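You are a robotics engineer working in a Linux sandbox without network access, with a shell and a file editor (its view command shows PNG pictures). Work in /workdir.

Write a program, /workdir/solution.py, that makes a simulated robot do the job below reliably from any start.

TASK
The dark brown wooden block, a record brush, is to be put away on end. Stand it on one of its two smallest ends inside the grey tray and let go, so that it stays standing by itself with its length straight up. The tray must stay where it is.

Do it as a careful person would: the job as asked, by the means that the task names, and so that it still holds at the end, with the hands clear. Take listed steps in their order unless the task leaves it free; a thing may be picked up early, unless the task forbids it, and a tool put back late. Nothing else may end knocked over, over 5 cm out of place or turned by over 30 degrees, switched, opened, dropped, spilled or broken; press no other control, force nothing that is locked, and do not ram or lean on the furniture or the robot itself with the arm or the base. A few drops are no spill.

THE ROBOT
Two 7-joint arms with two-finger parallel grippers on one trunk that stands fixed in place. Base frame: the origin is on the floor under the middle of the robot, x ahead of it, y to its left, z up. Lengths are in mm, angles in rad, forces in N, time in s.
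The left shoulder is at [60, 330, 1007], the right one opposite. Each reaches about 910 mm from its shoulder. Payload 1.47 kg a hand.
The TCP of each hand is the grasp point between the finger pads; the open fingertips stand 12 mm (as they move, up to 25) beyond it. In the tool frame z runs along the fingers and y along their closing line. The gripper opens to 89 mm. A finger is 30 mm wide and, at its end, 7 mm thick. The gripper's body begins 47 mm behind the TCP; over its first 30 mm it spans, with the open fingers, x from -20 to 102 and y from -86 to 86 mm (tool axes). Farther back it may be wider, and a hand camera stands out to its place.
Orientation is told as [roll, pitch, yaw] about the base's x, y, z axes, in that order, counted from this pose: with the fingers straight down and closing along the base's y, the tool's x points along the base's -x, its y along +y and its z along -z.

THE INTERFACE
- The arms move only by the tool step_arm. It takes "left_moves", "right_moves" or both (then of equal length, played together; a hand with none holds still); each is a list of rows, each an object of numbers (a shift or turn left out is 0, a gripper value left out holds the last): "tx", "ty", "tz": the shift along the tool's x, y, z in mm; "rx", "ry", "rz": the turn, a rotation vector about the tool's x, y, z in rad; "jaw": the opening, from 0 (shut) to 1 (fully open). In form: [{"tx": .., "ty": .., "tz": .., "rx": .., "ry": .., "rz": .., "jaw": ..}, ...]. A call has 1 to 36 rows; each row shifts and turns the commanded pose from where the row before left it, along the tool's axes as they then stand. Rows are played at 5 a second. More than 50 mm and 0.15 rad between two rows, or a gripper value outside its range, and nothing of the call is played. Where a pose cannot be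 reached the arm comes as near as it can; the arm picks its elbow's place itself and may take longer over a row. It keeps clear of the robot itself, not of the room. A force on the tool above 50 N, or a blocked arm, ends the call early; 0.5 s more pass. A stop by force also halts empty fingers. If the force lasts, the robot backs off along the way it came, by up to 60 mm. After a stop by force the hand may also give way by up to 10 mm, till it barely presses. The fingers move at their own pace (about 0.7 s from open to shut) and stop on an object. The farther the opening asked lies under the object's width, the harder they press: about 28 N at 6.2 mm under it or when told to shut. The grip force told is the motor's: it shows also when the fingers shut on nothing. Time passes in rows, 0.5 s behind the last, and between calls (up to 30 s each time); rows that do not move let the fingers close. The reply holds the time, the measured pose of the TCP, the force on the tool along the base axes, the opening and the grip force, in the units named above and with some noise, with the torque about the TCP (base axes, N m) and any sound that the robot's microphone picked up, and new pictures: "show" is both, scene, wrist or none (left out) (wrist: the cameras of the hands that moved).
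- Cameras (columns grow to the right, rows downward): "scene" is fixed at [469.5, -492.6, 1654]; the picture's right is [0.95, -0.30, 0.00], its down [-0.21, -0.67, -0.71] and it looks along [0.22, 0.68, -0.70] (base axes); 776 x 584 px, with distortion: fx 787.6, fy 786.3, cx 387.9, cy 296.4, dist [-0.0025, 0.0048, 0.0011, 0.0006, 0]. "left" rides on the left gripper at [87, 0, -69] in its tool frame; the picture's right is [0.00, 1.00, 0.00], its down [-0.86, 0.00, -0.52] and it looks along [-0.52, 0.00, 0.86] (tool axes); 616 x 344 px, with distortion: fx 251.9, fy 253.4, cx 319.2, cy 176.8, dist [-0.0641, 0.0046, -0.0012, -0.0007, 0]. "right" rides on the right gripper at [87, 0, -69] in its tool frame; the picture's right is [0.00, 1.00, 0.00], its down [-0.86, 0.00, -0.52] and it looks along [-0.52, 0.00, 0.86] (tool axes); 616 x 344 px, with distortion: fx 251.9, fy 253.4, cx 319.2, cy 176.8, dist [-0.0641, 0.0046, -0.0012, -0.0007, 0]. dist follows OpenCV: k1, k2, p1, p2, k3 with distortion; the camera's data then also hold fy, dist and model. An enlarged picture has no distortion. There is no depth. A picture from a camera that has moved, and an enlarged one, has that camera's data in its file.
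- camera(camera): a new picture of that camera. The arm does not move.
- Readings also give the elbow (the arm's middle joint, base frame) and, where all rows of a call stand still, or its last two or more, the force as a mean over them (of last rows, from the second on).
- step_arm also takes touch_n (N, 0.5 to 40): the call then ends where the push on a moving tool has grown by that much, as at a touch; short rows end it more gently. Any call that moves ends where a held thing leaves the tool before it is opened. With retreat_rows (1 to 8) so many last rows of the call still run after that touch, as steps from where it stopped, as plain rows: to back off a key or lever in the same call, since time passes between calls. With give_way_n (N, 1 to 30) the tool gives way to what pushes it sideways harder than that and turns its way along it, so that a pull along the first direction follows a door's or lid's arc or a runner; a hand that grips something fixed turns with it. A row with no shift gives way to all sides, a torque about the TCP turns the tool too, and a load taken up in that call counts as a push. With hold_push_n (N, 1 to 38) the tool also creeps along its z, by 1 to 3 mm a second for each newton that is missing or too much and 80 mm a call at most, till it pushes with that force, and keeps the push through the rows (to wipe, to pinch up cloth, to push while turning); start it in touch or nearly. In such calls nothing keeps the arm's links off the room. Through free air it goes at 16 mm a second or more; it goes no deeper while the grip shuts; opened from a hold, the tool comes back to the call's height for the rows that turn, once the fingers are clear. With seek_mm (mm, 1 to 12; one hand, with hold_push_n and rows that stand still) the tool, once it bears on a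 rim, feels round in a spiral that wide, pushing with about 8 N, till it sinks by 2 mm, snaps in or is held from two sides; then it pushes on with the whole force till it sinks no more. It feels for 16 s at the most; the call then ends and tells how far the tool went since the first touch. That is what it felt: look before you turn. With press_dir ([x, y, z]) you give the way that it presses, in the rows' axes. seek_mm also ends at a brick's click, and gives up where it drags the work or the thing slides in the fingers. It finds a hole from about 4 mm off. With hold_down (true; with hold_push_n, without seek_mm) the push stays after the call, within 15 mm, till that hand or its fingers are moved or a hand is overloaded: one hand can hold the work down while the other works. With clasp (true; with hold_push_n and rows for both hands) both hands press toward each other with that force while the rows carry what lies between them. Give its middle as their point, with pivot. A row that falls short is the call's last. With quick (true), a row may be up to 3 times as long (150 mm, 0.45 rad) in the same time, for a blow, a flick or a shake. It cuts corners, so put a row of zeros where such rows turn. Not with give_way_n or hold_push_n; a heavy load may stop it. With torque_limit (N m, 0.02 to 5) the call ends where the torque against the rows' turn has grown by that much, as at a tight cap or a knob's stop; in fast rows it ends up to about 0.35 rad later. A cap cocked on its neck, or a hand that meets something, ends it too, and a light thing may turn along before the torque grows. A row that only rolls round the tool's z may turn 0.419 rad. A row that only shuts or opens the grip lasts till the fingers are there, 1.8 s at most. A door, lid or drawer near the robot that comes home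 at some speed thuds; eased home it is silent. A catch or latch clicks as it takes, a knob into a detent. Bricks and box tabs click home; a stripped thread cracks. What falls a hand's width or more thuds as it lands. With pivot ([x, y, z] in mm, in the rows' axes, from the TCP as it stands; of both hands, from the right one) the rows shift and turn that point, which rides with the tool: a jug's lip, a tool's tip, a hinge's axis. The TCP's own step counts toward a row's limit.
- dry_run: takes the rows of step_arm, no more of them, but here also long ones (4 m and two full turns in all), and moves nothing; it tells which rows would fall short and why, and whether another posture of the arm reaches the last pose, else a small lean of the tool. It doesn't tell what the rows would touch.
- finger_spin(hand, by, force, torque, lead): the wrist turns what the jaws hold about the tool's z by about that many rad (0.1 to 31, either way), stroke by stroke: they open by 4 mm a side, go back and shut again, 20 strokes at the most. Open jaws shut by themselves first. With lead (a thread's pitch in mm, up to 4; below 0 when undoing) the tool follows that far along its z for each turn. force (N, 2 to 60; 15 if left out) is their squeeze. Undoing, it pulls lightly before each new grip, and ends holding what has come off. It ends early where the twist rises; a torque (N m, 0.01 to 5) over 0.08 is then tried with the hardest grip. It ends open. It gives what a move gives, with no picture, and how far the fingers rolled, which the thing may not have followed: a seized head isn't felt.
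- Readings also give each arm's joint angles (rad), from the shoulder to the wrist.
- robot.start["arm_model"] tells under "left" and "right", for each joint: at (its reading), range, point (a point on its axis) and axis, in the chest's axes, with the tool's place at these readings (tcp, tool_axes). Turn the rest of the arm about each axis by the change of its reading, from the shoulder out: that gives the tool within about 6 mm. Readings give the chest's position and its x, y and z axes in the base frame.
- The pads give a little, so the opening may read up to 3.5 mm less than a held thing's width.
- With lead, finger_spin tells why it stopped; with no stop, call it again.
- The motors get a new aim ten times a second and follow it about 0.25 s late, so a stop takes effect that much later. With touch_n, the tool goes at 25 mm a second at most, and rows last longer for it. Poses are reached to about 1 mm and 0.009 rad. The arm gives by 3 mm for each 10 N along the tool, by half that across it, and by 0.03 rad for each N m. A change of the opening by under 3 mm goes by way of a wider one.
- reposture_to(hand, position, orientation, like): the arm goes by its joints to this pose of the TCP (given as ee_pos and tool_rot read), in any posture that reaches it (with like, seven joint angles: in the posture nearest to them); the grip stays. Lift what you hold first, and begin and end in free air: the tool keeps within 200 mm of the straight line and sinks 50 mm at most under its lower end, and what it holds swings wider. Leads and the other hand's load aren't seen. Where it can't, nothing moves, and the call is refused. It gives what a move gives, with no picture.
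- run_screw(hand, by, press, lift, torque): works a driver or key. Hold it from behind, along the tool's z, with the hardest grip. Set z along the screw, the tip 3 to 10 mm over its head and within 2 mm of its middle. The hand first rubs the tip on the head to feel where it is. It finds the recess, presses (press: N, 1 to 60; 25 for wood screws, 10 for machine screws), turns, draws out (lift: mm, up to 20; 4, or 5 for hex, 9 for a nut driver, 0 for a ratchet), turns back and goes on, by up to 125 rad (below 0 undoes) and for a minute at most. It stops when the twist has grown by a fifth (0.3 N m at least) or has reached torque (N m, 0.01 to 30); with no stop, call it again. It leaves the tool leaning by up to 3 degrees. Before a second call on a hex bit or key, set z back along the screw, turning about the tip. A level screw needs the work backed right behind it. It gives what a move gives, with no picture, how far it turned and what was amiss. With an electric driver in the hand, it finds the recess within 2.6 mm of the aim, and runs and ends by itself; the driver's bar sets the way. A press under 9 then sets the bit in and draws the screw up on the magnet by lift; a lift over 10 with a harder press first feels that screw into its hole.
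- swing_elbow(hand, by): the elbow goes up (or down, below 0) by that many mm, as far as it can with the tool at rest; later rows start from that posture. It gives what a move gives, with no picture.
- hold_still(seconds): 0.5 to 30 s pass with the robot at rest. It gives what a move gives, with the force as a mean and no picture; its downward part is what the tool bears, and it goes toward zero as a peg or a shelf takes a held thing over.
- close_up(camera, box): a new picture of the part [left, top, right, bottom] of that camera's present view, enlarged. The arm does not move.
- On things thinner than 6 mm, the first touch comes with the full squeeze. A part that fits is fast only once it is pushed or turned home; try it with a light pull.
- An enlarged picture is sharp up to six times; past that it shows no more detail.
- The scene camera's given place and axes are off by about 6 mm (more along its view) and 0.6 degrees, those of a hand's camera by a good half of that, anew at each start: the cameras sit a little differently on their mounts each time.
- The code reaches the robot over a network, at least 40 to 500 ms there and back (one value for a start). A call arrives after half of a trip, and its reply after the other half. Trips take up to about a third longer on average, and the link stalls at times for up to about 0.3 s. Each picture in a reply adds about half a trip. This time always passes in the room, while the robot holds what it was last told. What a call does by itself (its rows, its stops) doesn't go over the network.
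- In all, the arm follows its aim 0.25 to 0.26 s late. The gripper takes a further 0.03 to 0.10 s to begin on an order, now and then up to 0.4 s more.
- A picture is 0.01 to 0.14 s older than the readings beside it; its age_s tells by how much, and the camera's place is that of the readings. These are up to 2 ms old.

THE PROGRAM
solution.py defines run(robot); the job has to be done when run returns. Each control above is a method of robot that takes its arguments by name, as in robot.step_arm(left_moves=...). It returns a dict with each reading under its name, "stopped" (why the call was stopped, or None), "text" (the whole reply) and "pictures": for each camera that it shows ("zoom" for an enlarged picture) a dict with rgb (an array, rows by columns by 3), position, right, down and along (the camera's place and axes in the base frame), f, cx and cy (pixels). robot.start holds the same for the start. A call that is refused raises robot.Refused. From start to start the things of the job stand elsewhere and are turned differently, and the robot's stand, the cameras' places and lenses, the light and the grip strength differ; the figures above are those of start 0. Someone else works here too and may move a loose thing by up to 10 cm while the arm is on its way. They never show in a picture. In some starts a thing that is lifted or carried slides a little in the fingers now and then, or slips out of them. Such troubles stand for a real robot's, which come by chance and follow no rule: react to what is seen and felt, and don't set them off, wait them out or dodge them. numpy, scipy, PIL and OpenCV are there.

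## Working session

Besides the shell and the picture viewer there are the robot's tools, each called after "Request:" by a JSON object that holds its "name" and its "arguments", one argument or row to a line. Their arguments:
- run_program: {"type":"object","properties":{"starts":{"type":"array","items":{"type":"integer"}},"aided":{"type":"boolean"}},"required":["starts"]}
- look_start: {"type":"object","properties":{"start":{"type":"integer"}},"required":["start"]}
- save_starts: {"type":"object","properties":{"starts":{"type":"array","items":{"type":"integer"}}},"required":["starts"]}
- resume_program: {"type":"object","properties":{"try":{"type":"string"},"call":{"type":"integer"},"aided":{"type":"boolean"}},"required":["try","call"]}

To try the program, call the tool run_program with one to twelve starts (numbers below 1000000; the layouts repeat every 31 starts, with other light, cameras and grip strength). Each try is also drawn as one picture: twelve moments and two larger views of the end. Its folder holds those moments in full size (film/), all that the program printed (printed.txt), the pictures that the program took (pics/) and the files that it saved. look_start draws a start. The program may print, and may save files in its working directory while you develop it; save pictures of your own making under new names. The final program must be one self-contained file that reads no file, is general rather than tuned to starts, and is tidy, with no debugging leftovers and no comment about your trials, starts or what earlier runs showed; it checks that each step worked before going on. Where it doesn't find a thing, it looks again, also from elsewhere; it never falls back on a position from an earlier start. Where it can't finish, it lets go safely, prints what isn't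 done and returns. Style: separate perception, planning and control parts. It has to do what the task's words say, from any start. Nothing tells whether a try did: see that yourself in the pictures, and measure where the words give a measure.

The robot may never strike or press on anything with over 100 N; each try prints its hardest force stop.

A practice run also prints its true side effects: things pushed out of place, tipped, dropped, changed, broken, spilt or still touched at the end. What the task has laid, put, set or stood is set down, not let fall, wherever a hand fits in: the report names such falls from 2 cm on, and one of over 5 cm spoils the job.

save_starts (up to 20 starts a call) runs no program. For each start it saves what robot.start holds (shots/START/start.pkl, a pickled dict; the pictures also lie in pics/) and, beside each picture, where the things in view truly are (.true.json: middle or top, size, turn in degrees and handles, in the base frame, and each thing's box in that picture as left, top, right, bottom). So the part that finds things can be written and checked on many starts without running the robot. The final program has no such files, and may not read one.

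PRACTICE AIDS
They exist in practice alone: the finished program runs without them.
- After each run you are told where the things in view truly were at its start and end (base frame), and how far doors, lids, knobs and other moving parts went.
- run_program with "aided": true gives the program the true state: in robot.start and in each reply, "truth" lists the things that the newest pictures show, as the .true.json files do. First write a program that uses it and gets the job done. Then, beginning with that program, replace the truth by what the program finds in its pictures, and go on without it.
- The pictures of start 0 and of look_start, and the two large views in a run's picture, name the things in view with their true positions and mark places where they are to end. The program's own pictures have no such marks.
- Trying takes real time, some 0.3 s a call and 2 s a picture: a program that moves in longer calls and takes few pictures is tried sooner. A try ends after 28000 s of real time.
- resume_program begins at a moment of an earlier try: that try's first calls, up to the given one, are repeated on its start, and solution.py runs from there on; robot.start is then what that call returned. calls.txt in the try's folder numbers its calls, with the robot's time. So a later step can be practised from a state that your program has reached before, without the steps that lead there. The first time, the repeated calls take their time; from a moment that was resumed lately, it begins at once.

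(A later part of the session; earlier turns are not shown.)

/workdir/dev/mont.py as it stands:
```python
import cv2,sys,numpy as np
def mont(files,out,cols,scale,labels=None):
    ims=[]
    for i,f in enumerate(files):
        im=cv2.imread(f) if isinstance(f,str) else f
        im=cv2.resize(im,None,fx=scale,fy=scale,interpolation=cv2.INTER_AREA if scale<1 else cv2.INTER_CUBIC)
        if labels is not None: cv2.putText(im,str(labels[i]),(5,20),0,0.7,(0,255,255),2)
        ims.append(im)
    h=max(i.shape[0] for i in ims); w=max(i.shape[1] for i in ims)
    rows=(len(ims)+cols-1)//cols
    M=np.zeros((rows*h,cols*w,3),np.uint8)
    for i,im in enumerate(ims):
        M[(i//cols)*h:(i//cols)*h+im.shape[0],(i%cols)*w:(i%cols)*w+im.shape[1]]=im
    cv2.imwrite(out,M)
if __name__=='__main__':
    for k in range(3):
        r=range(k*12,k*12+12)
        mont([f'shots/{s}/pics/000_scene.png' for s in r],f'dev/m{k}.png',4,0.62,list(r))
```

View /workdir/runs/022_start106/film.png

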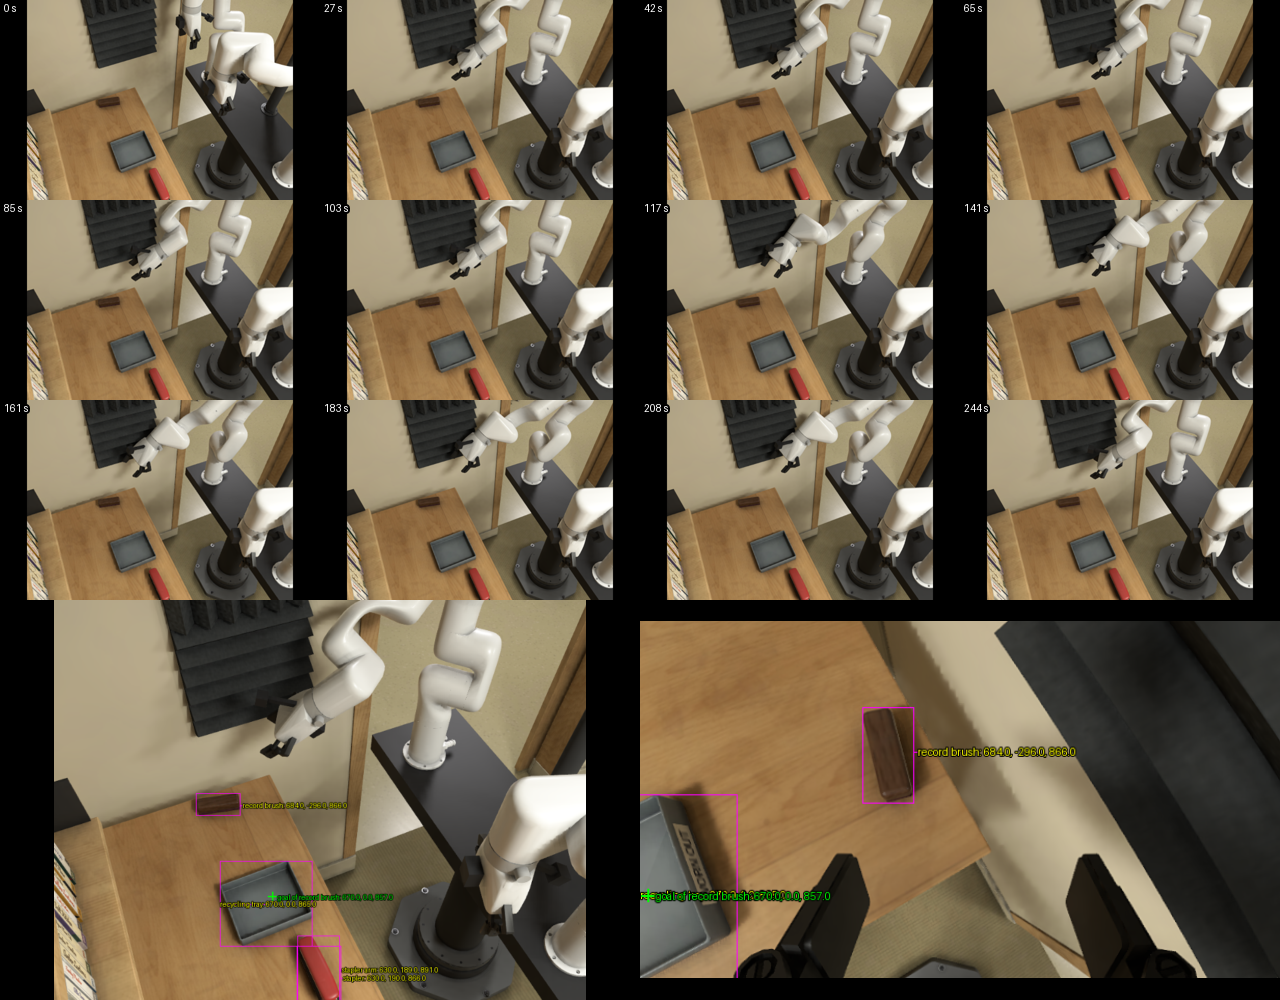

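```bash
cd /workdir && cat src/4_planning.py
```

```text
# =============================================================================================
# Planning
# =============================================================================================

HOVER = 45.0
FLOOR_GAP = 4.0
HOLDING = 2 * BRUSH_HALF[1]
NARROW = 46.0
RELEASED = 70.0
LEVEL_TOOL = np.array([[0.0, 0.0, 1.0], [0.0, -1.0, 0.0], [1.0, 0.0, 0.0]])

# The brush stands on its wood alone, so it is set down leaning a little towards its cloth side.
UPRIGHT = turn([0.0, 0.026, 0.0]) @ -np.eye(3)[::-1]

# How far the brush could slide down and still hang in the fingers; carries leave room for that.
SAG = 42.0

# Heights of the load over the desk, at the start of a carry and from halfway on, with their costs.
CARRY_HEIGHTS = {(14, 14): 0.0, (35, 85): 0.3, (85, 85): 0.9, (35, 125): 2.0, (125, 125): 2.6,
                 (165, 165): 4.0}


@dataclass
class Grasp:
    """Where a hand meets the brush, to pinch it with a hold or to press on it and draw it."""
    hand: str
    tool: np.ndarray
    opening: float
    joints: np.ndarray
    hold: np.ndarray = None
    draw: np.ndarray = None


@dataclass
class Carry:
    """Tool poses that bring the held brush over its goal, and the tool's pose down at the goal."""
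    path: np.ndarray
    goal: np.ndarray
    upright: bool


def tight(gap, ample, least):
    """A cost that grows as a gap shrinks below the ample, and is infinite below the least."""
    return np.where(gap < least, np.inf, 4.0 * ramp(gap, ample, least) ** 2)


def slanted(heading, slant):
    """Tool rotations with the fingers along a heading, slanted down, and the camera on top."""
    return headed(heading) @ turn(np.multiply.outer(slant, [0.0, 1.0, 0.0])) @ LEVEL_TOOL


def bearing(origin, points):
    """The heading from the origin to the points."""
    return np.arctan2(points[..., 1] - origin[1], points[..., 0] - origin[0])


def hand_gaps(gap, tools, openings):
    """For each tool pose with its opening, the least gap that any point of the hand leaves."""
    gaps = np.empty(len(tools))
    for opening in np.unique(openings):
        for part in np.array_split(np.flatnonzero(openings == opening), len(tools) // 1000 + 1):
            gaps[part] = gap(to_world(tools[part], hand_points(opening))).min(axis=1)
    return gaps


def pad_contact(hold):
    """The area of a pad that lies on the held brush."""
    middle, half = hand_boxes(HOLDING)[0]
    steps = np.linspace(-1, 1, 15)
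    spots = middle + half * np.array(list(product(steps, [0], steps)))
    touching = box_distance(to_local(hold, spots)[:, ::2], BRUSH_HALF[::2]) < 0
    return 4 * half[0] * half[2] * touching.mean()


def turning_path(start, end, long_way):
    """Poses from start to end that swing the fingers over and roll about them, either way round."""
    shares = np.linspace(0, 1, 19)[:, None]
    normal = np.cross(start[:3, 2], end[:3, 2])
    swing = unit(normal) * np.arctan2(np.linalg.norm(normal), start[:3, 2] @ end[:3, 2])
    roll = rotvec_of((turn(swing) @ start[:3, :3]).T @ end[:3, :3])[2]
    roll -= long_way * np.copysign(2 * np.pi, roll)
    rotations = turn(shares * swing) @ start[:3, :3] @ turn(shares * roll * UP)
    return pose(rotations, start[:3, 3] + shares * (end[:3, 3] - start[:3, 3])), abs(roll)


class Pinches:
    """The ways to pinch the brush, in a frame with x from the held end along it and z up.

    Each table gives the values of one choice and what they cost. The slant is that of the fingers
    against the brush's length, the skew their angle to it seen from above, the depth how far from
    the end they hold, and the rise how much higher than they could.
    """

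    SLANTS = {38: 0.0, 32: 0.15, 45: 0.2, 27: 0.5, 55: 1.3, 70: 1.6, 88: 1.8}
    SKEWS = {skew: (skew / 32) ** 2 for skew in range(-48, 49, 6)}
    DEPTHS = {22: 0.0, 14: 0.3, 30: 0.3, 6: 0.9, -2: 1.7, 50: 1.8}
    RISES = {0: 0.0, 6: 0.4, 12: 1.1}
    OPENINGS = {JAW_SPAN: 0.0, 72: 0.03, 60: 0.06, 52: 0.09, NARROW: 0.12}

    def __init__(self):
        tables = (self.SLANTS, self.SKEWS, self.DEPTHS, self.RISES, self.OPENINGS)
        costs = np.array(list(product(*(table.values() for table in tables)))).sum(axis=1)
        slant, skew, depth, rise, openings = np.array(list(product(*tables)), float).T
        slant, skew, side = np.radians(slant), np.radians(skew), np.copysign(1, skew)
        height = FINGER_HALF_WIDTH * np.cos(slant) + fingertip_reach(HOLDING) * np.sin(slant)
        height += FLOOR_GAP + rise - BRUSH_HALF[2]
        front = fingertip_reach(openings) * np.cos(slant) + FINGER_HALF_WIDTH * np.sin(slant)
        span = HOLDING / np.cos(skew) + (depth + front) * np.abs(np.tan(skew))
        corner = np.outer(side, [0, BRUSH_HALF[1], 0]) - [BRUSH_HALF[0], 0, 0]
        from_corner = np.einsum("nij,jn->ni", headed(skew), [depth, -side * span / 2, height])
        tools = pose(slanted(skew, slant), corner + from_corner)
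        square = pose(slanted(0 * skew, slant), np.c_[depth - BRUSH_HALF[0], 0 * depth, height])
        fits = span < openings
        gaps = np.zeros(len(tools))
        gaps[fits] = hand_gaps(lambda points: box_distance(points, BRUSH_HALF), tools[fits],
                               openings[fits])
        costs += tight(gaps, 11.0, 2.0)
        keep = np.isfinite(costs)
        self.tools, self.holds = tools[keep], np.linalg.inv(square[keep])
        self.skews, self.openings, self.costs = skew[keep], openings[keep], costs[keep]


class Planner:
    """Chooses grasps and ways within reach and clear of everything that the eyes know of."""

    def __init__(self, arms, eyes):
        self.arms, self.eyes, self.pinches = arms, eyes, Pinches()
        self.failed = []

    @property
    def desk_height(self):
        return self.eyes.tray[2, 3] - TRAY_HALF[2]

    def _room_on_desk(self, points):
        return np.minimum(tray_gap(self.eyes.tray, points), self.eyes.desk.distance(points) - 4.0)

    def room(self, points):
        """How far the points are from the tray's rim, the other things and the room's walls."""
        return np.minimum(self._room_on_desk(points), self.eyes.desk.wall_distance(points))

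    def _room_over_ground(self, points):
        """The same, with the ground too, which may be passed much closer."""
        over = points[..., 2] - ground(self.eyes.tray, points)
        return np.minimum(self.room(points), 6.0 * over)

    def _reach_cost(self, hand, tools):
        return tight(self.arms[hand].slack(tools), 45.0, 3.0)

    def _posture_cost(self, hand, joints):
        """The cost of postures for links near things and for joints near their limits."""
        arm = self.arms[hand]
        middles, radii = arm.spheres(joints.reshape(-1, 7))
        gap = np.minimum(self._room_on_desk(middles), middles[..., 2] - self.desk_height)
        wrist = slice(-arm.WRIST_SPHERES, None)
        to_wall = self.eyes.desk.wall_distance(middles[:, wrist]) + 5.0
        gap[:, wrist] = np.minimum(gap[:, wrist], to_wall)
        gap -= radii
        spare = np.minimum(joints - arm.low, arm.high - joints).min(axis=-1)
        return tight(gap.min(axis=1).reshape(spare.shape), 30.0, 0.0) + tight(spare, 0.3, 0.07)

    def lookout(self, hand, point, rotation=None):
        """A tool pose from which the hand's camera has the point in view, and a posture for it."""
        arm = self.arms[hand]
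        heading = bearing(arm.shoulder, point)
        if rotation is None:
            rotation = slanted(heading, np.radians(42))
        position = np.r_[point[:2] - 120.0 * headed(heading)[:2, 0], self.desk_height + 190.0]
        tools = pose(rotation, position - np.outer(np.arange(0, 400, 20.0), headed(heading)[:, 0]))
        tool = tools[np.argmax(arm.slack(tools) > 50.0), None]
        return tool[0], arm.solve(tool, arm.elbow_up(tool))[0][0]

    def can_glide(self, grasp, tool, joints, brush):
        """Whether the hand can go straight from where it is to above the grasp, and on down."""
        hover = shifted(grasp.tool, HOVER * UP)
        path = subdivide([tool, hover], 15.0, 0.15)
        points = to_world(path, hand_points(grasp.opening))
        gap = np.minimum(self.room(points), box_distance(to_local(brush, points), BRUSH_HALF))
        path = np.concatenate([path, grasp.tool[None]])
        postures, miss = self.arms[grasp.hand].follow(path[None], joints)
        planned = self._posture_cost(grasp.hand, grasp.joints[None])[0]
        return (gap.min() > 4.0 and miss[0] < 2.0 and gap_between(tool, hover)[1] < 0.7
                and self._posture_cost(grasp.hand, postures).max() < planned + 2.0)

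    def grasp(self, brush, hands, working, tool):
        """The best grasp of the brush, or None; one that the working hand is near is preferred."""
        best, best_cost = None, np.inf
        for hand, frame in product(hands, self._pinch_frames(brush)):
            tools = frame @ self.pinches.tools
            costs = self.pinches.costs + self._reach_cost(hand, tools)
            costs[(self.pinches.skews != 0) & (frame[2, 2] < 0.7)] = np.inf
            costs[tools[:, 2, 2] > -0.3] = np.inf
            costs += self._history_cost(tools, tool if hand == working else None)
            order = np.argsort(costs)
            for batch in np.array_split(order, len(order) // 150):
                batch = batch[costs[batch] < best_cost]
                if len(batch):
                    cost, grasp = self._best_pinch(hand, frame, batch, costs[batch], best_cost)
                    if cost < best_cost:
                        best, best_cost = grasp, cost
        return best

    def _history_cost(self, tools, present):
        """The cost of tool poses for a change of hand or place, and for having failed before."""
        costs, failures = 2.0, np.zeros(len(tools))
        if present is not None:
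            distance, angle = gap_between(shifted(tools, HOVER * UP), present)
            costs = 0.5 * ramp(angle, 0.03, 0.4) + 0.3 * ramp(distance, 3.0, 15.0)
        for failed in self.failed:
            distance, angle = gap_between(tools, failed)
            failures += ramp(distance + 50.0 * angle, 24.0, 6.0)
        return np.where(failures < 1.5, costs + 1.5 * failures, np.inf)

    @staticmethod
    def _pinch_frames(brush):
        """The brush's frames for either end and each side, as far as they suit its attitude."""
        frames = [brush @ pose(headed(end) @ turn([side * np.pi / 2, 0, 0]), np.zeros(3))
                  for end, side in product((0, np.pi), range(4))]
        return [frame for frame in frames if frame[2, 2] > 0.6 or frame[2, 0] < -0.8]

    def _best_pinch(self, hand, frame, batch, costs, bound):
        """The cheapest of a batch of pinches, with clearance and posture counted, and its cost."""
        arm, tools = self.arms[hand], frame @ self.pinches.tools[batch]
        openings, holds = self.pinches.openings[batch], self.pinches.holds[batch]
        gaps = np.min([hand_gaps(self._room_over_ground, tools, closing)
                       for closing in np.linspace(openings, HOLDING, 4)], axis=0)
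        before, after = to_world(frame, BRUSH_POINTS), to_world(tools @ holds, BRUSH_POINTS)
        swept = np.minimum(self.room(after), self.room((before + after) / 2)).min(axis=1)
        present = self.room(before).min()
        costs = costs + tight(gaps, 12.0, 1.5) + tight(swept - min(present, 11.0), 0.0, -8.0)
        costs[swept < min(present - 1.0, 2.0)] = np.inf
        top = np.argsort(costs)[:16]
        top = top[costs[top] < bound]
        if not len(top):
            return np.inf, None
        joints, miss = arm.solve(tools[top], arm.elbow_up(tools[top]))
        costs = np.where(miss < 1.5, costs[top] + self._posture_cost(hand, joints), np.inf)
        i = costs.argmin()
        return costs[i], Grasp(hand, tools[top[i]], openings[top[i]], joints[i], holds[top[i]])

    def drag(self, brush, hands, working, tool):
        """A way to draw the lying brush to a better place under shut fingertips, or None."""
        top = brush[:3, 3] + UP * (np.abs(brush[2, 1:3]) @ BRUSH_HALF[1:])
        along, slant, aside = np.array(list(product((0, -22, 22, -42, 42), (0.35, 0.55, 0.8, 1.1),
                                                    (0.0, -0.4, 0.4)))).T
        spots = top + np.outer(along, brush[:3, 0])
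        tip = np.array([-FINGER_HALF_WIDTH, 0.0, fingertip_reach(0.0)])
        options = []
        for hand in hands:
            arm, draw = self.arms[hand], self._draw(hand, brush)
            rotations = slanted(bearing(arm.shoulder, spots) + aside, slant)
            tools = pose(rotations, spots - rotations @ tip)
            if draw is None or abs(brush[2, 0]) > 0.6:
                continue
            joints, miss = arm.solve(tools, arm.elbow_up(tools))
            costs = (np.abs(along) / 40 + np.abs(aside) + np.abs(slant - 0.8)
                     + self._posture_cost(hand, joints) + np.where(miss < 1.5, 0.0, np.inf)
                     + self._history_cost(tools, tool if hand == working else None))
            for place in (tools, shifted(tools, draw)):
                gaps = hand_gaps(self._room_over_ground, place, np.zeros(len(tools)))
                costs += self._reach_cost(hand, place) + tight(gaps, 8.0, 1.5)
            i = costs.argmin()
            options.append((costs[i], Grasp(hand, tools[i], NARROW, joints[i], draw=draw)))
        cost, best = min(options, key=lambda option: option[0], default=(np.inf, None))
        return best if np.isfinite(cost) else None

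    def _draw(self, hand, brush):
        """The shift that brings the brush into easier reach and away from things, or None."""
        lengths, headings = np.array(list(product((18, 40, 70), np.radians(range(0, 360, 20))))).T
        draws = lengths[:, None] * headed(headings)[:, :, 0]
        ends = shifted(brush, draws)
        points, present = to_world(ends, BRUSH_POINTS), to_world(brush, BRUSH_POINTS)
        swept = np.min([self.room(present + share * (points - present)).min(axis=1)
                        for share in np.linspace(0.2, 1.0, 9)], axis=0)
        stretch = np.linalg.norm(ends[:, :3, 3] - self.arms[hand].shoulder, axis=1)
        costs = (np.maximum(stretch - 800.0, 0) / 25 + lengths / 100
                 + tight(self.room(points).min(axis=1), 25.0, 3.0)
                 + tight(self.eyes.desk.edge_distance(points).min(axis=1), 50.0, 0.0))
        costs[swept < min(self.room(present).min(), 3.0)] = np.inf
        return draws[costs.argmin()] if np.isfinite(costs.min()) else None

    def carries(self, hand, tool, joints, hold):
        """Carries, best first: to stand the brush up if the hold allows, else to lay it down."""
        if pad_contact(hold) > 300.0 or (tool @ hold)[2, 0] < -0.7:
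            yield from self._carries(hand, tool, joints, hold, *self._standing_places(hand))
        yield from self._carries(hand, tool, joints, hold, *self._lying_places(hand, tool @ hold))

    def _standing_places(self, hand):
        """Upright poses of the brush in the tray, and their costs."""
        tray = self.eyes.tray
        outward = bearing(self.arms[hand].shoulder, tray[:3, 3])
        aside, nearer = np.array(list(product(np.radians(np.arange(-70, 71, 10)), (0, 12, 24)))).T
        spots = tray[:3, 3] - np.outer(nearer, headed(outward)[:, 0])
        spots[:, 2] = ground(tray, spots) + BRUSH_HALF[0]
        return pose(headed(outward + aside) @ UPRIGHT, spots), 0.3 * aside ** 2 + nearer / 40

    def _lying_places(self, hand, brush):
        """Poses in which the brush would lie easy to grip, and their costs."""
        steps = np.arange(-180, 181, 20.0)
        x, y, aside = np.array(list(product(steps, steps, (-0.35, 0.0, 0.35)))).T
        spots = brush[:3, 3] + np.c_[x, y, 0 * x]
        spots[:, 2] = ground(self.eyes.tray, spots) + BRUSH_HALF[2]
        goals = pose(headed(bearing(self.arms[hand].shoulder, spots) + aside), spots)
        points = to_world(goals, BRUSH_POINTS)
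        regrasps = goals @ self.pinches.tools[self.pinches.costs.argmin()]
        return goals, (np.hypot(x, y) / 100 + 2 * self._reach_cost(hand, regrasps)
                       + tight(self.room(points).min(axis=1), 40.0, 12.0)
                       + tight(self.eyes.desk.edge_distance(points).min(axis=1), 50.0, 10.0))

    def _carries(self, hand, tool, joints, hold, goals, costs):
        """The best few carries to the goals, which are poses of the brush."""
        ends = goals @ np.linalg.inv(hold)
        distance, angle = gap_between(ends, tool)
        costs = costs + self._reach_cost(hand, ends) + 0.4 * angle + distance / 300
        good = np.argsort(costs)[:60]
        costs[good] += tight(hand_gaps(self._room_over_ground, ends[good],
                                       np.full(len(good), RELEASED)), 20.0, 3.0)
        options = []
        for i, long_way in product(good[np.argsort(costs[good])][:16], (False, True)):
            path, roll = turning_path(tool, ends[i], long_way)
            if roll < 4.4 and np.isfinite(costs[i]):
                cost, path = self._lifted(path, hold)
                options.append((costs[i] + cost + 0.1 * roll,
                                Carry(path, ends[i], goals[i, 2, 0] < -0.7)))
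        if not options:
            return []
        postures, miss = self.arms[hand].follow(
            np.array([[*carry.path, carry.goal] for _, carry in options]), joints)
        strain = self._posture_cost(hand, postures[:, 1:]).max(axis=1)
        costs = np.where(miss < 2.0, strain + [cost for cost, _ in options], np.inf)
        return [options[i][1] for i in np.argsort(costs)[:6] if np.isfinite(costs[i])]

    def _lifted(self, path, hold):
        """A path raised till the hand and the brush, even if that sags, pass over everything."""
        brush, hand = to_world(path @ hold, BRUSH_POINTS), to_world(path, hand_points(HOLDING))
        lowest = np.minimum(brush[..., 2].min(axis=1), hand[..., 2].min(axis=1))
        load = np.concatenate([brush - SAG * UP, hand], axis=1)
        best_cost, best = np.inf, path
        for (first, later), cost in CARRY_HEIGHTS.items():
            if cost < best_cost:
                heights = self.desk_height + np.interp(np.linspace(0, 2, len(path)), (0, 1),
                                                       (first, later))
                lifts = np.outer(np.maximum(heights, lowest[0]) - lowest, UP)
                gaps = self.room(load + lifts[:, None]).min(axis=1)
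                cost += tight(gaps.min() - min(gaps[0], 12.0), 0.0, -8.0)
                if gaps.min() > 3.0 and cost < best_cost:
                    best_cost, best = cost, shifted(path, lifts)
        return best_cost, best
```

```bash
cd /workdir && cat dev/common.py dev/t3.py && ls shots | wc -l
```

```text
import json,pickle,os,numpy as np
def load(s):
    d=pickle.load(open(f'/workdir/shots/{s}/start.pkl','rb'))
    th={}
    for c in ['left','right','scene']:
        for t in json.load(open(f'/workdir/shots/{s}/pics/000_{c}.true.json'))['things']:
            th[t['name']]=t
    return d,th
import sys,time;sys.path.insert(0,'/workdir')
from solution import *
from common import load
from mont import mont
np.set_printoptions(precision=1,suppress=True,linewidth=200)
def yawerr(T,y): return round(float((np.degrees(np.arctan2(T[1,0],T[0,0]))-y+90)%180-90),1)
def start(s):
    d,th=load(s);eyes=Eyes({h:ArmModel(d,h) for h in HANDS});V=eyes.views(d['pictures'],d)
    if not eyes.locate_tray(V): return d,th,eyes,V,None
    hands=[h for h in HANDS if np.ptp(bearing(eyes.arms[h].shoulder,np.array([tool_pose(d,h)[:3,3],eyes.tray[:3,3]])))<np.radians(50)];V=[v for v in V if v.camera in('scene',*hands)]
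    B=find_brush(V,eyes.tray);eyes.desk.add(V,eyes.tray,B)
    return d,th,eyes,V,B
def deskpic(eyes):
    m=eyes.desk;h=(m.room<0).sum(2);im=np.zeros((150,150,3),'u1');im[m.inland>0]=(0,60,0);im[(m.inland>0)&m.empty[:,:,0]]=(0,110,0);im[h>0]=cv2.applyColorMap((h*19).astype('u1'),cv2.COLORMAP_JET)[h>0]
    for T,hf in((eyes.tray,TRAY_HALF),):
        i=m._index(to_world(T,box_points(hf,4))).round().astype(int);im[i[0],i[1]]=255
    return im[::-1,::-1].copy()
if __name__=='__main__':
  ims=[];ET=[];EB=[]
  R=range(int(sys.argv[1]),int(sys.argv[2]))
  for s in R:
    t0=time.time();d,th,eyes,V,B=start(s);t=th['recycling tray'];b=th['record brush']
    if eyes.tray is None: print(s,'NO TRAY');continue
    T=eyes.tray;ET.append(np.r_[T[:3,3]-t['centre'],yawerr(T,t['yaw'])]);ims.append(deskpic(eyes))
    if B is None: print(s,'NO BRUSH');continue
    EB.append(np.r_[B[:3,3]-b['centre'],yawerr(B,b['yaw'])]);sc=agreement(V,'brush',BRUSH_SHAPE,B,tray_walls(T))
    if np.abs(ET[-1]).max()>10 or np.abs(EB[-1]).max()>12 or sc<.6 or abs(B[2,0])>.05: print(s,ET[-1],EB[-1],round(sc,2),round(B[2,0],2),round(time.time()-t0,1))
  print(np.mean(ET,0),np.std(ET,0),np.mean(EB,0),np.std(EB,0),time.time()-t0)
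  mont(ims[:32],'m4.png',8,1.5,list(R))
100
```

```bash
cd /workdir && cat src/1_head.py src/2_perception.py
```

```text
"""Stand the record brush on end inside the grey tray.

The tray and the brush are found by fitting their outlines to the pictures. The brush is gripped
near one end with the fingers slanted along it, so that a half roll of the wrist turns it upright,
and is lowered till the tray's floor bears it. A brush that the arm cannot meet squarely is pinched
askew, which swings it into line. If the hold is poor, the brush is laid in a better place and
gripped anew; if no pinch is possible at all, it is first drawn nearer under the fingertips. Each
step is checked by sight or touch, and after a setback the job goes on from a fresh look.

Parts: geometry, robot model, perception, planning, control. Units are mm, rad and N. A pose is a
4 x 4 matrix in the base frame; most functions also take stacks of poses. A hold is the pose of
the brush in the tool frame.
"""
from dataclasses import dataclass
from itertools import product

import cv2
import numpy as np
from scipy import ndimage
from scipy.spatial.transform import Rotation

BRUSH_HALF = np.array([52.0, 17.0, 16.0])
TRAY_HALF = np.array([80.0, 70.0, 15.0])
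TRAY_WALL = 3.0
TRAY_FLOOR = 4.0
JAW_SPAN = 89.0
HANDS = ("left", "right")
UP = np.array([0.0, 0.0, 1.0])


# =============================================================================================
# Geometry
# =============================================================================================

CORNERS = np.array(list(product((-1.0, 1.0), repeat=3)))


def unit(vectors):
    return vectors / np.maximum(np.linalg.norm(vectors, axis=-1, keepdims=True), 1e-9)


def turn(rotvec):
    """Rotation matrices of rotation vectors."""
    rotvec = np.array(rotvec, float)
    return Rotation.from_rotvec(rotvec.reshape(-1, 3)).as_matrix().reshape(rotvec.shape + (3,))


def headed(heading):
    """Rotation matrices of turns about the vertical."""
    return turn(np.multiply.outer(heading, UP))


def rotvec_of(rotation):
    return Rotation.from_matrix(rotation.reshape(-1, 3, 3)).as_rotvec().reshape(rotation.shape[:-1])


def pose(rotation, position):
    """Poses made of rotation matrices and positions."""
    position = np.asarray(position, float)
    result = np.zeros(np.broadcast_shapes(rotation.shape[:-2], position.shape[:-1]) + (4, 4))
    result[..., :3, :3], result[..., :3, 3], result[..., 3, 3] = rotation, position, 1.0
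    return result


def shifted(poses, offset):
    return pose(poses[..., :3, :3], poses[..., :3, 3] + offset)


def to_world(poses, points):
    return points @ np.swapaxes(poses[..., :3, :3], -1, -2) + poses[..., None, :3, 3]


def to_local(frame, points):
    return (points - frame[:3, 3]) @ frame[:3, :3]


def gap_between(a, b):
    """Distance and angle between poses."""
    angle = rotvec_of(np.swapaxes(a[..., :3, :3], -1, -2) @ b[..., :3, :3])
    return np.linalg.norm(a[..., :3, 3] - b[..., :3, 3], axis=-1), np.linalg.norm(angle, axis=-1)


def blend(a, b, shares):
    """Poses at the given shares of the straight way from a to b."""
    shares = np.asarray(shares, float)[:, None]
    rotation = a[:3, :3] @ turn(shares * rotvec_of(a[:3, :3].T @ b[:3, :3]))
    return pose(rotation, a[:3, 3] + shares * (b[:3, 3] - a[:3, 3]))


def subdivide(poses, step, angle):
    """The poses after the first, with more put in between so that no step is too long."""
    parts = []
    for a, b in zip(poses[:-1], poses[1:]):
        distance, swing = gap_between(a, b)
        count = int(max(1, np.ceil(distance / step), np.ceil(swing / angle)))
        parts.append(blend(a, b, np.arange(1, count + 1) / count))
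    return np.concatenate(parts)


def box_distance(points, half):
    """Signed distance of points from a box (or rectangle) about the origin."""
    beyond = np.abs(points) - half
    return np.linalg.norm(np.maximum(beyond, 0), axis=-1) + np.minimum(beyond.max(axis=-1), 0)


def box_points(half, spacing, faces=False):
    """Points along the edges of a box about the origin, or all over its faces."""
    axes = [np.linspace(-1, 1, int(np.ceil(2 * h / spacing)) + 1) for h in half]
    grid = np.array(list(product(*axes)))
    return half * grid[(np.abs(grid) == 1).sum(axis=1) >= (1 if faces else 2)]


def rounded_box(half, radii):
    """Vertices of a box whose edges are rounded, by one radius or by one for each axis."""
    bulges = unit(np.array(list(product((0.0, 1.0), repeat=3)))[1:])
    return (CORNERS[:, None] * (half + np.multiply(radii, bulges - 1))).reshape(-1, 3)


def ramp(values, zero_at, one_at):
    """A straight rise from 0 to 1 between two values, level beyond them."""
    return np.clip((values - zero_at) / (one_at - zero_at), 0.0, 1.0)


# =============================================================================================
# Robot model
# =============================================================================================

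TOOL_AT_ZERO = np.diag([-1.0, 1.0, -1.0])
FINGER_HALF_WIDTH = 15.0


def tool_pose(reading, hand):
    rotation = Rotation.from_euler("xyz", reading[f"{hand}_tool_rot"]).as_matrix()
    return pose(rotation @ TOOL_AT_ZERO, reading[f"{hand}_ee_pos"])


def fingertip_reach(opening):
    """How far the fingertips stand beyond the TCP; they swing forward as they close."""
    return np.sqrt(55.0 ** 2 - (opening / 2 - 9.0) ** 2) - 30.0


def hand_boxes(opening):
    """The hand as boxes (middle, half size) in the tool frame; the first two are the pads."""
    inner, tip = opening / 2, fingertip_reach(opening)
    finger = [(FINGER_HALF_WIDTH, inner + 0.3, inner + 7.6, tip - 37, tip - 0.6),
              (10, inner + 7, inner + 14, tip - 37, tip - 16),
              (16, inner + 1, inner + 21, tip - 52, tip - 37),
              (16, inner + 1, inner + 33, tip - 70, tip - 52),
              (10, 30, 56 + opening / 3, tip - 102, tip - 66)]
    spans = [(-x, x, *sorted((side * y0, side * y1)), z0, z1)
             for x, y0, y1, z0, z1 in finger for side in (-1, 1)]
    spans += [(-22, 22, -53, 53, -80, -47), (-32, 32, -53, 53, -115, -80),   # body
              (-39, 39, -53, 53, -175, -115), (-58, -30, -16, 16, -132, -72),
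              (74, 102, -15, 15, -80, -60), (80, 113, -15, 15, -100, -76),   # camera
              (32, 80, -6, 6, -122, -86)]
    spans = np.array(spans, float).reshape(-1, 3, 2)
    return list(zip(spans.mean(axis=2), (spans[..., 1] - spans[..., 0]) / 2))


def hand_points(opening):
    """Points on the hand in the tool frame, densest on the fingers."""
    return np.concatenate([middle + box_points(half, 8.0 if i < 6 else 18.0, faces=i < 2)
                           for i, (middle, half) in enumerate(hand_boxes(opening))])


class ArmModel:
    """Kinematics and rough shape of one arm, for stacks of postures."""

    WRIST_SPHERES = 7

    def __init__(self, start, hand):
        model = start["arm_model"][hand]
        chest = pose(np.array(start["chest axes"]).T, start["chest position"])
        self.zero = np.array(model["at"])
        self.low, self.high = np.array(model["range"]).T
        self.points = to_world(chest, np.array(model["point"]))
        self.axes = unit(np.array(model["axis"]) @ chest[:3, :3].T)
        self.tool = chest @ pose(np.array(model["tool_axes"]).T, model["tcp"])
        self.shoulder, elbow, wrist = self.points[[1, 3, 4]]
        self.length = np.linalg.norm(elbow - self.shoulder) + np.linalg.norm(wrist - elbow)
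        offset = to_local(self.tool, wrist)
        self.wrist_back, self.wrist_aside = -offset[2], np.hypot(offset[0], offset[1])

    def forward(self, joints):
        """Tool poses, and the points and axes of the joints."""
        moved, points, axes = pose(np.eye(3), np.zeros((len(joints), 3))), [], []
        for point, axis, angle in zip(self.points, self.axes, (joints - self.zero).T):
            points.append(to_world(moved, point[None])[:, 0])
            axes.append(moved[:, :3, :3] @ axis)
            rotation = turn(angle[:, None] * axis)
            moved = moved @ pose(rotation, point - rotation @ point)
        return moved @ self.tool, np.stack(points, axis=1), np.stack(axes, axis=1)

    def solve(self, targets, joints, rounds=60):
        """Postures near the given ones for the target poses, and by how much each misses."""
        joints = np.array(np.broadcast_to(joints, (len(targets), 7)))
        for _ in range(rounds):
            tool, points, axes = self.forward(joints)
            twist = rotvec_of(targets[:, :3, :3] @ np.swapaxes(tool[:, :3, :3], 1, 2))
            error = np.concatenate([targets[:, :3, 3] - tool[:, :3, 3], 200 * twist], axis=1)
            miss = np.linalg.norm(error, axis=1)
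            if miss.max() < 0.3:
                break
            sweep = np.concatenate([np.cross(axes, tool[:, None, :3, 3] - points), 200 * axes], 2)
            damped = np.swapaxes(sweep, 1, 2) @ sweep + 30 * np.eye(6)
            step = (sweep @ np.linalg.solve(damped, error[..., None]))[..., 0]
            step /= np.maximum(1, np.abs(step).max(axis=1, keepdims=True) / 0.2)
            joints = np.clip(joints + step, self.low + 0.04, self.high - 0.04)
        return joints, miss

    def follow(self, paths, joints):
        """Postures along each of a stack of paths, and the worst miss of each."""
        postures, worst = [], np.zeros(len(paths))
        for targets in np.swapaxes(paths, 0, 1):
            joints, miss = self.solve(targets, joints, rounds=12)
            postures.append(joints)
            worst = np.maximum(worst, miss)
        return np.stack(postures, axis=1), worst

    def elbow_up(self, targets):
        """Postures with the elbow high, to begin the search for the target poses from."""
        towards = targets[:, :3, 3] - self.shoulder
        joints = np.tile([0.0, 0.8, 0.0, 1.3, 0.0, 0.4, 0.0], (len(targets), 1))
        joints[:, 0] = np.arctan2(towards[:, 1], towards[:, 0]) * self.axes[0, 2]
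        tool, _, axes = self.forward(joints)
        have, want = tool[:, :3, 0], targets[:, :3, 0]
        joints[:, 6] = np.arctan2((np.cross(have, want) * axes[:, 6]).sum(1), (have * want).sum(1))
        return np.clip(joints, self.low + 0.1, self.high - 0.1)

    def slack(self, targets):
        """By how much the arm falls short of its full stretch at the target poses."""
        towards = targets[..., :3, 3] - self.shoulder
        along = (towards * targets[..., :3, 2]).sum(axis=-1)
        across = np.sqrt(np.maximum((towards ** 2).sum(axis=-1) - along ** 2, 0))
        return self.length - np.hypot(along - self.wrist_back, across - self.wrist_aside)

    def spheres(self, joints):
        """Middles and radii of spheres that cover the links; those of the wrist come last."""
        tool, points, axes = self.forward(joints)
        shoulder, elbow, wrist = points[:, 1], points[:, 3], points[:, 4]
        upper, hinge, pivot = points[:, 2] - shoulder, axes[:, 3], axes[:, 5]
        fore = axes[:, 4] * np.sign((axes[:, 4] * (wrist - elbow)).sum(axis=1, keepdims=True))
        flange, fingers = points[:, 6], tool[:, :3, 2]
        cover = [(shoulder + upper * share, 54) for share in (0.2, 0.45, 0.7)]
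        cover += [(elbow + hinge * side, 48) for side in (-5, 45, 95)]
        cover += [((elbow + wrist - fore * 265) / 2 + hinge * 105, 40)]
        cover += [(wrist - fore * 265 + hinge * side, 48) for side in (45, 85)]
        cover += [(wrist - fore * back, 48) for back in (275, 235, 195, 160)]
        cover += [(wrist - fore * 115 + pivot * 30, 42), (wrist - fore * 60 + pivot * 55, 40)]
        cover += [(wrist + pivot * side, 43) for side in (-5, 30, 62)]
        cover += [(flange - fingers * back, 41) for back in (20, 65, 110)]
        cover += [((wrist + flange - fingers * 50) / 2, 42)]
        return np.stack([middle for middle, _ in cover], axis=1), np.array([r for _, r in cover])


# =============================================================================================
# Perception
# =============================================================================================

BRUSH_SHAPE = rounded_box(BRUSH_HALF - 0.3, 6.0)
TRAY_SHAPE = rounded_box(TRAY_HALF, (6.0, 6.0, 1.5))
BRUSH_POINTS = box_points(BRUSH_HALF, 6.0)

# The brush lying and standing: its attitude, the height of its middle, and how many yaws to try.
RESTING = ((np.eye(3), BRUSH_HALF[2], 1), (turn([0.0, np.pi / 2, 0.0]), BRUSH_HALF[0], 3))

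# The freedoms of a fit, as rows of shifts and turns in the base frame.
SLIDE = np.eye(6)[[0, 1, 5]]
SLIDE_AND_RISE = np.eye(6)[[0, 1, 2, 5]]
FREE = np.eye(6)


def tray_walls(tray):
    """The tray's walls as boxes (pose, half size)."""
    walls = []
    for axis, side in product((0, 1), (-1, 1)):
        middle, half = np.zeros(3), TRAY_HALF.copy()
        middle[axis], half[axis] = side * (TRAY_HALF[axis] - TRAY_WALL / 2), TRAY_WALL / 2
        walls.append((shifted(tray, tray[:3, :3] @ middle), half))
    return walls


def tray_gap(tray, points):
    """Signed distance of points from the tray's walls."""
    local = to_local(tray, points)
    aside = np.abs(box_distance(local[..., :2], TRAY_HALF[:2] - TRAY_WALL / 2)) - TRAY_WALL / 2
    above = local[..., 2] - TRAY_HALF[2]
    outside = np.hypot(np.maximum(aside, 0), np.maximum(above, 0))
    return outside + np.minimum(np.maximum(aside, above), 0)


def in_tray(tray, points, margin=0.0):
    """Which points lie within the tray's outline, seen from above."""
    return box_distance(to_local(tray, points)[..., :2], TRAY_HALF[:2]) < -margin


def ground(tray, points):
    """The height of what bears things under the points: the tray's floor or the desk."""
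    return tray[2, 3] - TRAY_HALF[2] + TRAY_FLOOR * in_tray(tray, points)


def log_colours(rgb):
    """For each pixel its red and its blue against its green, and its lightness, as logarithms."""
    logs = np.log(cv2.GaussianBlur(rgb, (0, 0), 0.7) + 4)
    return np.dstack([logs[..., 0] - logs[..., 1], logs[..., 2] - logs[..., 1], logs.mean(2)])


def unshaded(colours):
    """The median of the lighter half of some colours."""
    return np.median(colours[colours[:, 2] >= np.median(colours[:, 2])], axis=0)


def wood_colour(colours, expected):
    """The desk's colour in a picture: one close to the expected, if given, or that of any wood."""
    if expected is None:
        expected, leeway = np.array([0.32, -0.46, 4.4]), (0.13, 0.18, 0.3)
    else:
        leeway = (0.08, 0.11, 0.08)
    red, blue, _ = np.moveaxis(colours - expected, 2, 0)
    woody = (np.abs(np.dstack([red, blue, 1.35 * red + blue])) < leeway).all(axis=2)
    return unshaded(colours[woody]) if woody.mean() > 0.04 else expected


def colour_maps(colours):
    """How much each pixel looks like desk, brush, tray or finger.

    The colours are taken relative to the desk's, which cancels the camera's cast and exposure.
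    """
    red, blue, light = np.moveaxis(colours, 2, 0)
    ruddy, grey = 1.35 * red + blue, blue - red - 0.35 * light
    brown = ramp(ruddy + 0.5 * light, 0.35, 0.25) * ramp(light, -0.1, -0.35)
    burgundy = ramp(ruddy, 1.08, 0.96) * ramp(light, -0.45, -0.62)
    brush = (np.maximum(brown, burgundy) * ramp(ruddy - 0.055 * light, 0.06, 0.13)
             * ramp(red, -0.17, -0.1))
    maps = {
        "desk": ramp(np.abs(ruddy + 0.04), 0.16, 0.1) * ramp(grey, 0.32, 0.24)
        * ramp(light, -1.5, -1.2),
        "brush": brush,
        "tray": ramp(grey, 0.28, 0.52) * ramp(np.abs(ruddy), 0.24, 0.14) * ramp(light, 0.7, 0.5)
        * (1 - brush),
        "finger": ramp(light, -0.2, -0.9),
    }
    return {name: value.astype(np.float32) for name, value in maps.items()}


class View:
    """One picture: its camera, its colour maps, and the parts of the robot that may hide things."""

    def __init__(self, camera, picture, boxes, spheres):
        self.camera, self.boxes, self.spheres = camera, boxes, spheres
        self.rgb = picture["rgb"].astype(np.float32)
        self.colours = log_colours(self.rgb)
        self.maps = None
        self.axes = np.array([picture["right"], picture["down"], picture["along"]], float)
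        self.nominal = np.array(picture["position"], float)
        self.position = self.nominal
        self.focal = np.array([picture["f"], picture.get("fy", picture["f"])])
        self.centre = np.array([picture["cx"], picture["cy"]])
        self.dist = np.array(picture.get("dist", np.zeros(5)), float)

    def classify(self, expected_wood):
        """Make the colour maps, given the desk's colour in this camera if that is known."""
        self.maps = colour_maps(self.colours - wood_colour(self.colours, expected_wood))

    def correct(self, offset):
        """Move the camera from its given place by an offset along its own axes."""
        self.position = self.nominal + offset @ self.axes

    def plane(self, points):
        """Points on the undistorted image plane at unit distance."""
        local = (points - self.position) @ self.axes.T
        return local[..., :2] / np.maximum(local[..., 2:], 1.0)

    def project(self, points):
        x, y = np.moveaxis(np.clip(self.plane(points), -1.8, 1.8), -1, 0)
        k1, k2, p1, p2, k3 = self.dist
        r2 = x * x + y * y
        gain = 1 + r2 * (k1 + r2 * (k2 + r2 * k3))
        bent = [x * gain + 2 * p1 * x * y + p2 * (r2 + 2 * x * x),
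                y * gain + 2 * p2 * x * y + p1 * (r2 + 2 * y * y)]
        return np.stack(bent, axis=-1) * self.focal + self.centre

    def rays(self, pixels):
        flat = ((pixels - self.centre) / self.focal).reshape(-1, 1, 2)
        flat = cv2.undistortPoints(flat, np.eye(3), self.dist)[:, 0]
        return unit(np.c_[flat, np.ones(len(flat))] @ self.axes)

    def onto_level(self, pixels, height):
        """Where the rays of pixels meet a level plane."""
        rays = self.rays(pixels)
        return self.position + rays * (height - self.position[2]) / np.minimum(rays[:, 2:], -0.05)

    def mm_per_pixel(self, point):
        return max((point - self.position) @ self.axes[2], 30.0) / self.focal[0]

    def frames(self, points):
        """Which points fall within the picture."""
        pixels = self.project(points)
        within = (pixels > 3) & (pixels < np.array(self.rgb.shape[1::-1]) - 4)
        return within.all(axis=-1) & ((points - self.position) @ self.axes[2] > 30)

    def sees(self, points, boxes=()):
        """Which points are in the picture and not behind the robot or the given boxes."""
        seen, sight = self.frames(points), points - self.position
        for frame, half in (*self.boxes, *boxes):
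            origin, way = to_local(frame, self.position), sight @ frame[:3, :3] + 1e-9
            ends = np.stack([(-half - origin) / way, (half - origin) / way])
            enter, leave = ends.min(axis=0).max(axis=1), ends.max(axis=0).min(axis=1)
            seen &= ~((enter < leave) & (enter > 0) & (enter < 1))
        middles, radii = self.spheres
        share = np.clip(sight @ (middles - self.position).T / (sight ** 2).sum(1)[:, None], 0, 1)
        passing = self.position + share[..., None] * sight[:, None] - middles
        return seen & (np.linalg.norm(passing, axis=2) > radii).all(axis=1)

    def silhouettes(self, boxes):
        """A mask of the pixels that the boxes (pose, half size) cover."""
        mask = np.zeros(self.rgb.shape[:2], np.uint8)
        for frame, half in boxes:
            corners = to_world(frame, CORNERS * half)
            if ((corners - self.position) @ self.axes[2]).min() > 5:
                cv2.fillConvexPoly(mask, cv2.convexHull(self.project(corners).astype(np.int32)), 1)
        return mask

    def blobs(self, name):
        """Pixel lists of the largest patches of one colour class, the robot's hands left out."""
        mask = (self.maps[name] > 0.5) & (self.silhouettes(self.boxes) == 0)
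        mask = cv2.morphologyEx(mask.astype(np.uint8), cv2.MORPH_OPEN, np.ones((3, 3), np.uint8))
        count, labels, stats, _ = cv2.connectedComponentsWithStats(mask)
        largest = sorted(range(1, count), key=lambda i: -stats[i, cv2.CC_STAT_AREA])[:8]
        return [np.argwhere(labels == i)[:, ::-1].astype(float) for i in largest
                if stats[i, cv2.CC_STAT_AREA] >= 60]


def sample(image, pixels):
    """The values of an image at rows of pixel positions."""
    pixels = pixels.reshape(len(pixels), -1, 2).astype(np.float32)
    return cv2.remap(image, pixels, None, cv2.INTER_LINEAR, borderMode=cv2.BORDER_REPLICATE)


def outline(view, shape, frame, count=90):
    """Points of a convex shape on its outline in a view, and the outward normals in the picture."""
    flat = view.plane(to_world(frame, shape)).astype(np.float32)
    ring = cv2.convexHull(flat, returnPoints=False).ravel()
    ring = np.r_[ring, ring[0]]
    run = np.r_[0, np.cumsum(np.linalg.norm(np.diff(flat[ring], axis=0), axis=1))]
    stations = (np.arange(count) + 0.5) / count * run[-1]
    edge = np.clip(np.searchsorted(run, stations) - 1, 0, len(ring) - 2)
    a, b = shape[ring[edge]], shape[ring[edge + 1]]
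    points = a + (b - a) * ((stations - run[edge]) / np.maximum(np.diff(run)[edge], 1e-9))[:, None]
    tangent = view.project(to_world(frame, points + 0.01 * (b - a)))
    tangent = unit(tangent - view.project(to_world(frame, points)))
    return points, np.c_[tangent[:, 1], -tangent[:, 0]]


def share_shown(view, shape, frame, boxes=()):
    """The share of a shape's outline that a view shows."""
    return view.sees(to_world(frame, outline(view, shape, frame)[0]), boxes).mean()


def find_edges(view, name, pixels, normals, span):
    """How far along each normal a colour class ends, in pixels, and whether it clearly does."""
    width = 4
    reach = int(np.ceil(span)) + width
    offsets = np.arange(-reach, reach + 1.0)
    values = sample(view.maps[name], pixels[:, None] + offsets[:, None] * normals[:, None])
    means = np.lib.stride_tricks.sliding_window_view(values, width, axis=1).mean(axis=2)
    drop = means[:, :-width - 1] - means[:, width + 1:]
    offsets = offsets[width:-width]
    best = (drop - 0.25 * (offsets / max(span, 1.0)) ** 2).argmax(axis=1)
    rough, clear = offsets[best], drop[np.arange(len(best)), best] > 0.4
    near = rough[:, None] + np.arange(-3, 3.01, 0.5)
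    colours = sample(view.rgb, pixels[:, None] + near[..., None] * normals[:, None])
    contrast = unit(colours[:, -3:].mean(axis=1) - colours[:, :3].mean(axis=1))
    slope = np.maximum((np.diff(colours, axis=1) * contrast[:, None]).sum(axis=2), 1e-6)
    slope = np.maximum(slope - 0.4 * slope.max(axis=1, keepdims=True), 0)
    return (slope * (near[:, 1:] - 0.25)).sum(axis=1) / slope.sum(axis=1), clear


def moved_by(frame, motion):
    """A pose after a shift and a turn about its middle; the turn is given as mm at 50 mm."""
    return pose(turn(motion[3:] / 50.0) @ frame[:3, :3], frame[:3, 3] + motion[:3])


def robust_step(slopes, errors, weights, scale):
    """The least-squares step that heeds errors far beyond the scale less and less."""
    step = np.zeros(slopes.shape[1])
    for _ in range(4):
        heeded = slopes.T * weights / (1 + ((errors - slopes @ step) / scale) ** 2)
        damping = 0.003 * weights.sum() * np.eye(len(step))
        step = np.linalg.solve(heeded @ slopes + damping, heeded @ errors)
    return step


def edge_errors(view, name, points, normals, frame, freedoms, span):
    """Errors in mm between outline points and the picture's edges, and how motions change them."""
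    scale = view.mm_per_pixel(frame[:3, 3])
    pixels = view.project(to_world(frame, points))
    offsets, clear = find_edges(view, name, pixels, normals, max(span / scale, 2.0))
    slopes = [((view.project(to_world(moved_by(frame, motion), points)) - pixels) * normals).sum(1)
              for motion in freedoms]
    return scale * np.array(slopes).T[clear], scale * offsets[clear]


def fit_shape(views, name, shape, frame, freedoms, boxes=(), spans=(24, 16, 10, 6, 4, 3, 3)):
    """Move a shape, in the given freedoms, till its outline lies on the edges in the views."""
    for span in spans:
        slopes, errors, weights = [], [], []
        for view in views:
            points, normals = outline(view, shape, frame)
            seen = view.sees(to_world(frame, points), boxes)
            if seen.sum() >= 8:
                slope, error = edge_errors(view, name, points[seen], normals[seen], frame,
                                           freedoms, span)
                distance = np.linalg.norm(frame[:3, 3] - view.position)
                slopes.append(slope)
                errors.append(error)
                weights.append(np.full(len(error), (200.0 / (distance + 50.0)) ** 2))
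        if sum(map(len, errors)) < 8:
            break
        step = robust_step(*map(np.concatenate, (slopes, errors, weights)), span / 3)
        frame = moved_by(frame, step @ freedoms)
    return frame


def agreement(views, name, shape, frame, boxes=(), tolerance=2.0):
    """How well the views bear out a shape at a pose, from 0 to 1."""
    borne, shown = 0.0, 0.0
    for view in views:
        points, normals = outline(view, shape, frame)
        seen = view.sees(to_world(frame, points), boxes)
        inner = to_world(frame, np.concatenate([points * 0.75, points * 0.4]))
        scale = view.mm_per_pixel(frame[:3, 3])
        nearer = inner + unit(view.position - inner) * BRUSH_HALF[1]
        inner = inner[view.sees(nearer, boxes)]
        if seen.sum() < 8 or not len(inner):
            continue
        allowed = max(tolerance + 0.003 * np.linalg.norm(frame[:3, 3] - view.position), scale)
        pixels = view.project(to_world(frame, points[seen]))
        offsets, clear = find_edges(view, name, pixels, normals[seen], 2 * allowed / scale)
        filled = sample(view.maps[name], view.project(inner)).mean()
        borne += filled * (clear * ramp(np.abs(offsets) * scale, 1.5 * allowed, allowed / 2)).sum()
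        shown += seen.sum()
    return borne / (shown + 10.0)


def finger_offset(views_and_hands):
    """How far a hand camera sits from its given place, judged by where it shows the fingertips."""
    offset = np.zeros(3)
    for span in (6, 4, 3, 2, 2):
        slopes, errors = [], []
        for view, tool, opening in views_and_hands:
            view.correct(offset)
            for middle, half in hand_boxes(opening)[:2]:
                frame = tool @ pose(np.eye(3), middle)
                points, normals = outline(view, rounded_box(half, 1.5), frame)
                at_tip = points[:, 2] > half[2] - 16
                inward = points[:, 1] * np.sign(middle[1]) < 0
                bare = at_tip | (inward & (points[:, 2] > 4 - half[2]))
                slope, error = edge_errors(view, "finger", points[bare], normals[bare], frame,
                                           np.c_[-view.axes, np.zeros((3, 3))], span)
                slopes.append(slope)
                errors.append(error)
        slopes, errors = np.concatenate(slopes), np.concatenate(errors)
        if len(errors) < 30:
            return np.zeros(3)
        offset = offset + robust_step(slopes, errors, np.ones(len(errors)), span / 3)
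    return offset


def level_guess(view, pixels, height):
    """The middle and the yaw of a patch, taken to lie level at a height."""
    points = view.onto_level(pixels[::max(1, len(pixels) // 600)], height)
    (x, y), (length, width), degrees = cv2.minAreaRect(points[:, :2].astype(np.float32))
    return np.array([x, y, height]), np.radians(degrees + 90 * (length < width))


def tray_guesses(view):
    """Poses in which a tray would show as the grey patches in a view, judged by their size."""
    length, width, height = 2 * TRAY_HALF
    for pixels in view.blobs("tray"):
        ray = view.rays(pixels.mean(axis=0))[0]
        solid_angle = len(pixels) / view.focal.prod() * (ray @ view.axes[2]) ** 3
        facing = length * width * abs(ray[2]) + 1.2 * length * height * np.hypot(*ray[:2])
        middle = view.position + ray * np.sqrt(facing / solid_angle)
        if ray[2] < -0.2 and 500 < middle[2] < 1100 and np.hypot(*middle[:2]) < 1100:
            middle, yaw = level_guess(view, pixels, middle[2])
            yield from pose(headed(yaw + np.array([0, np.pi / 2])), middle)


def find_tray(views):
    """The tray's pose that the views bear out best, or None."""

    def support(view, tray):
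        tray = fit_shape([view], "tray", TRAY_SHAPE, tray, SLIDE)
        return max(0.0, agreement([view], "tray", TRAY_SHAPE, tray) - 0.5)

    best, best_score = None, 0.3
    for view in views:
        for guess in tray_guesses(view):
            tray = fit_shape([view], "tray", TRAY_SHAPE, guess, SLIDE_AND_RISE)
            score = sum(support(other, tray) for other in views) if support(view, tray) else 0.0
            if score > best_score:
                best, best_score = tray, score
    return best


def find_shifted_tray(views, tray, boxes):
    """The tray's pose after it has been pushed some way from the given one, or None."""
    fits = [fit_shape(views, "tray", TRAY_SHAPE, shifted(tray, [x, y, 0.0]), SLIDE, boxes)
            for x, y in product(np.linspace(-80, 80, 5), repeat=2)]
    scores = [agreement(views, "tray", TRAY_SHAPE, fit, boxes, tolerance=3.0) for fit in fits]
    return fits[np.argmax(scores)] if max(scores) > 0.45 else None
```

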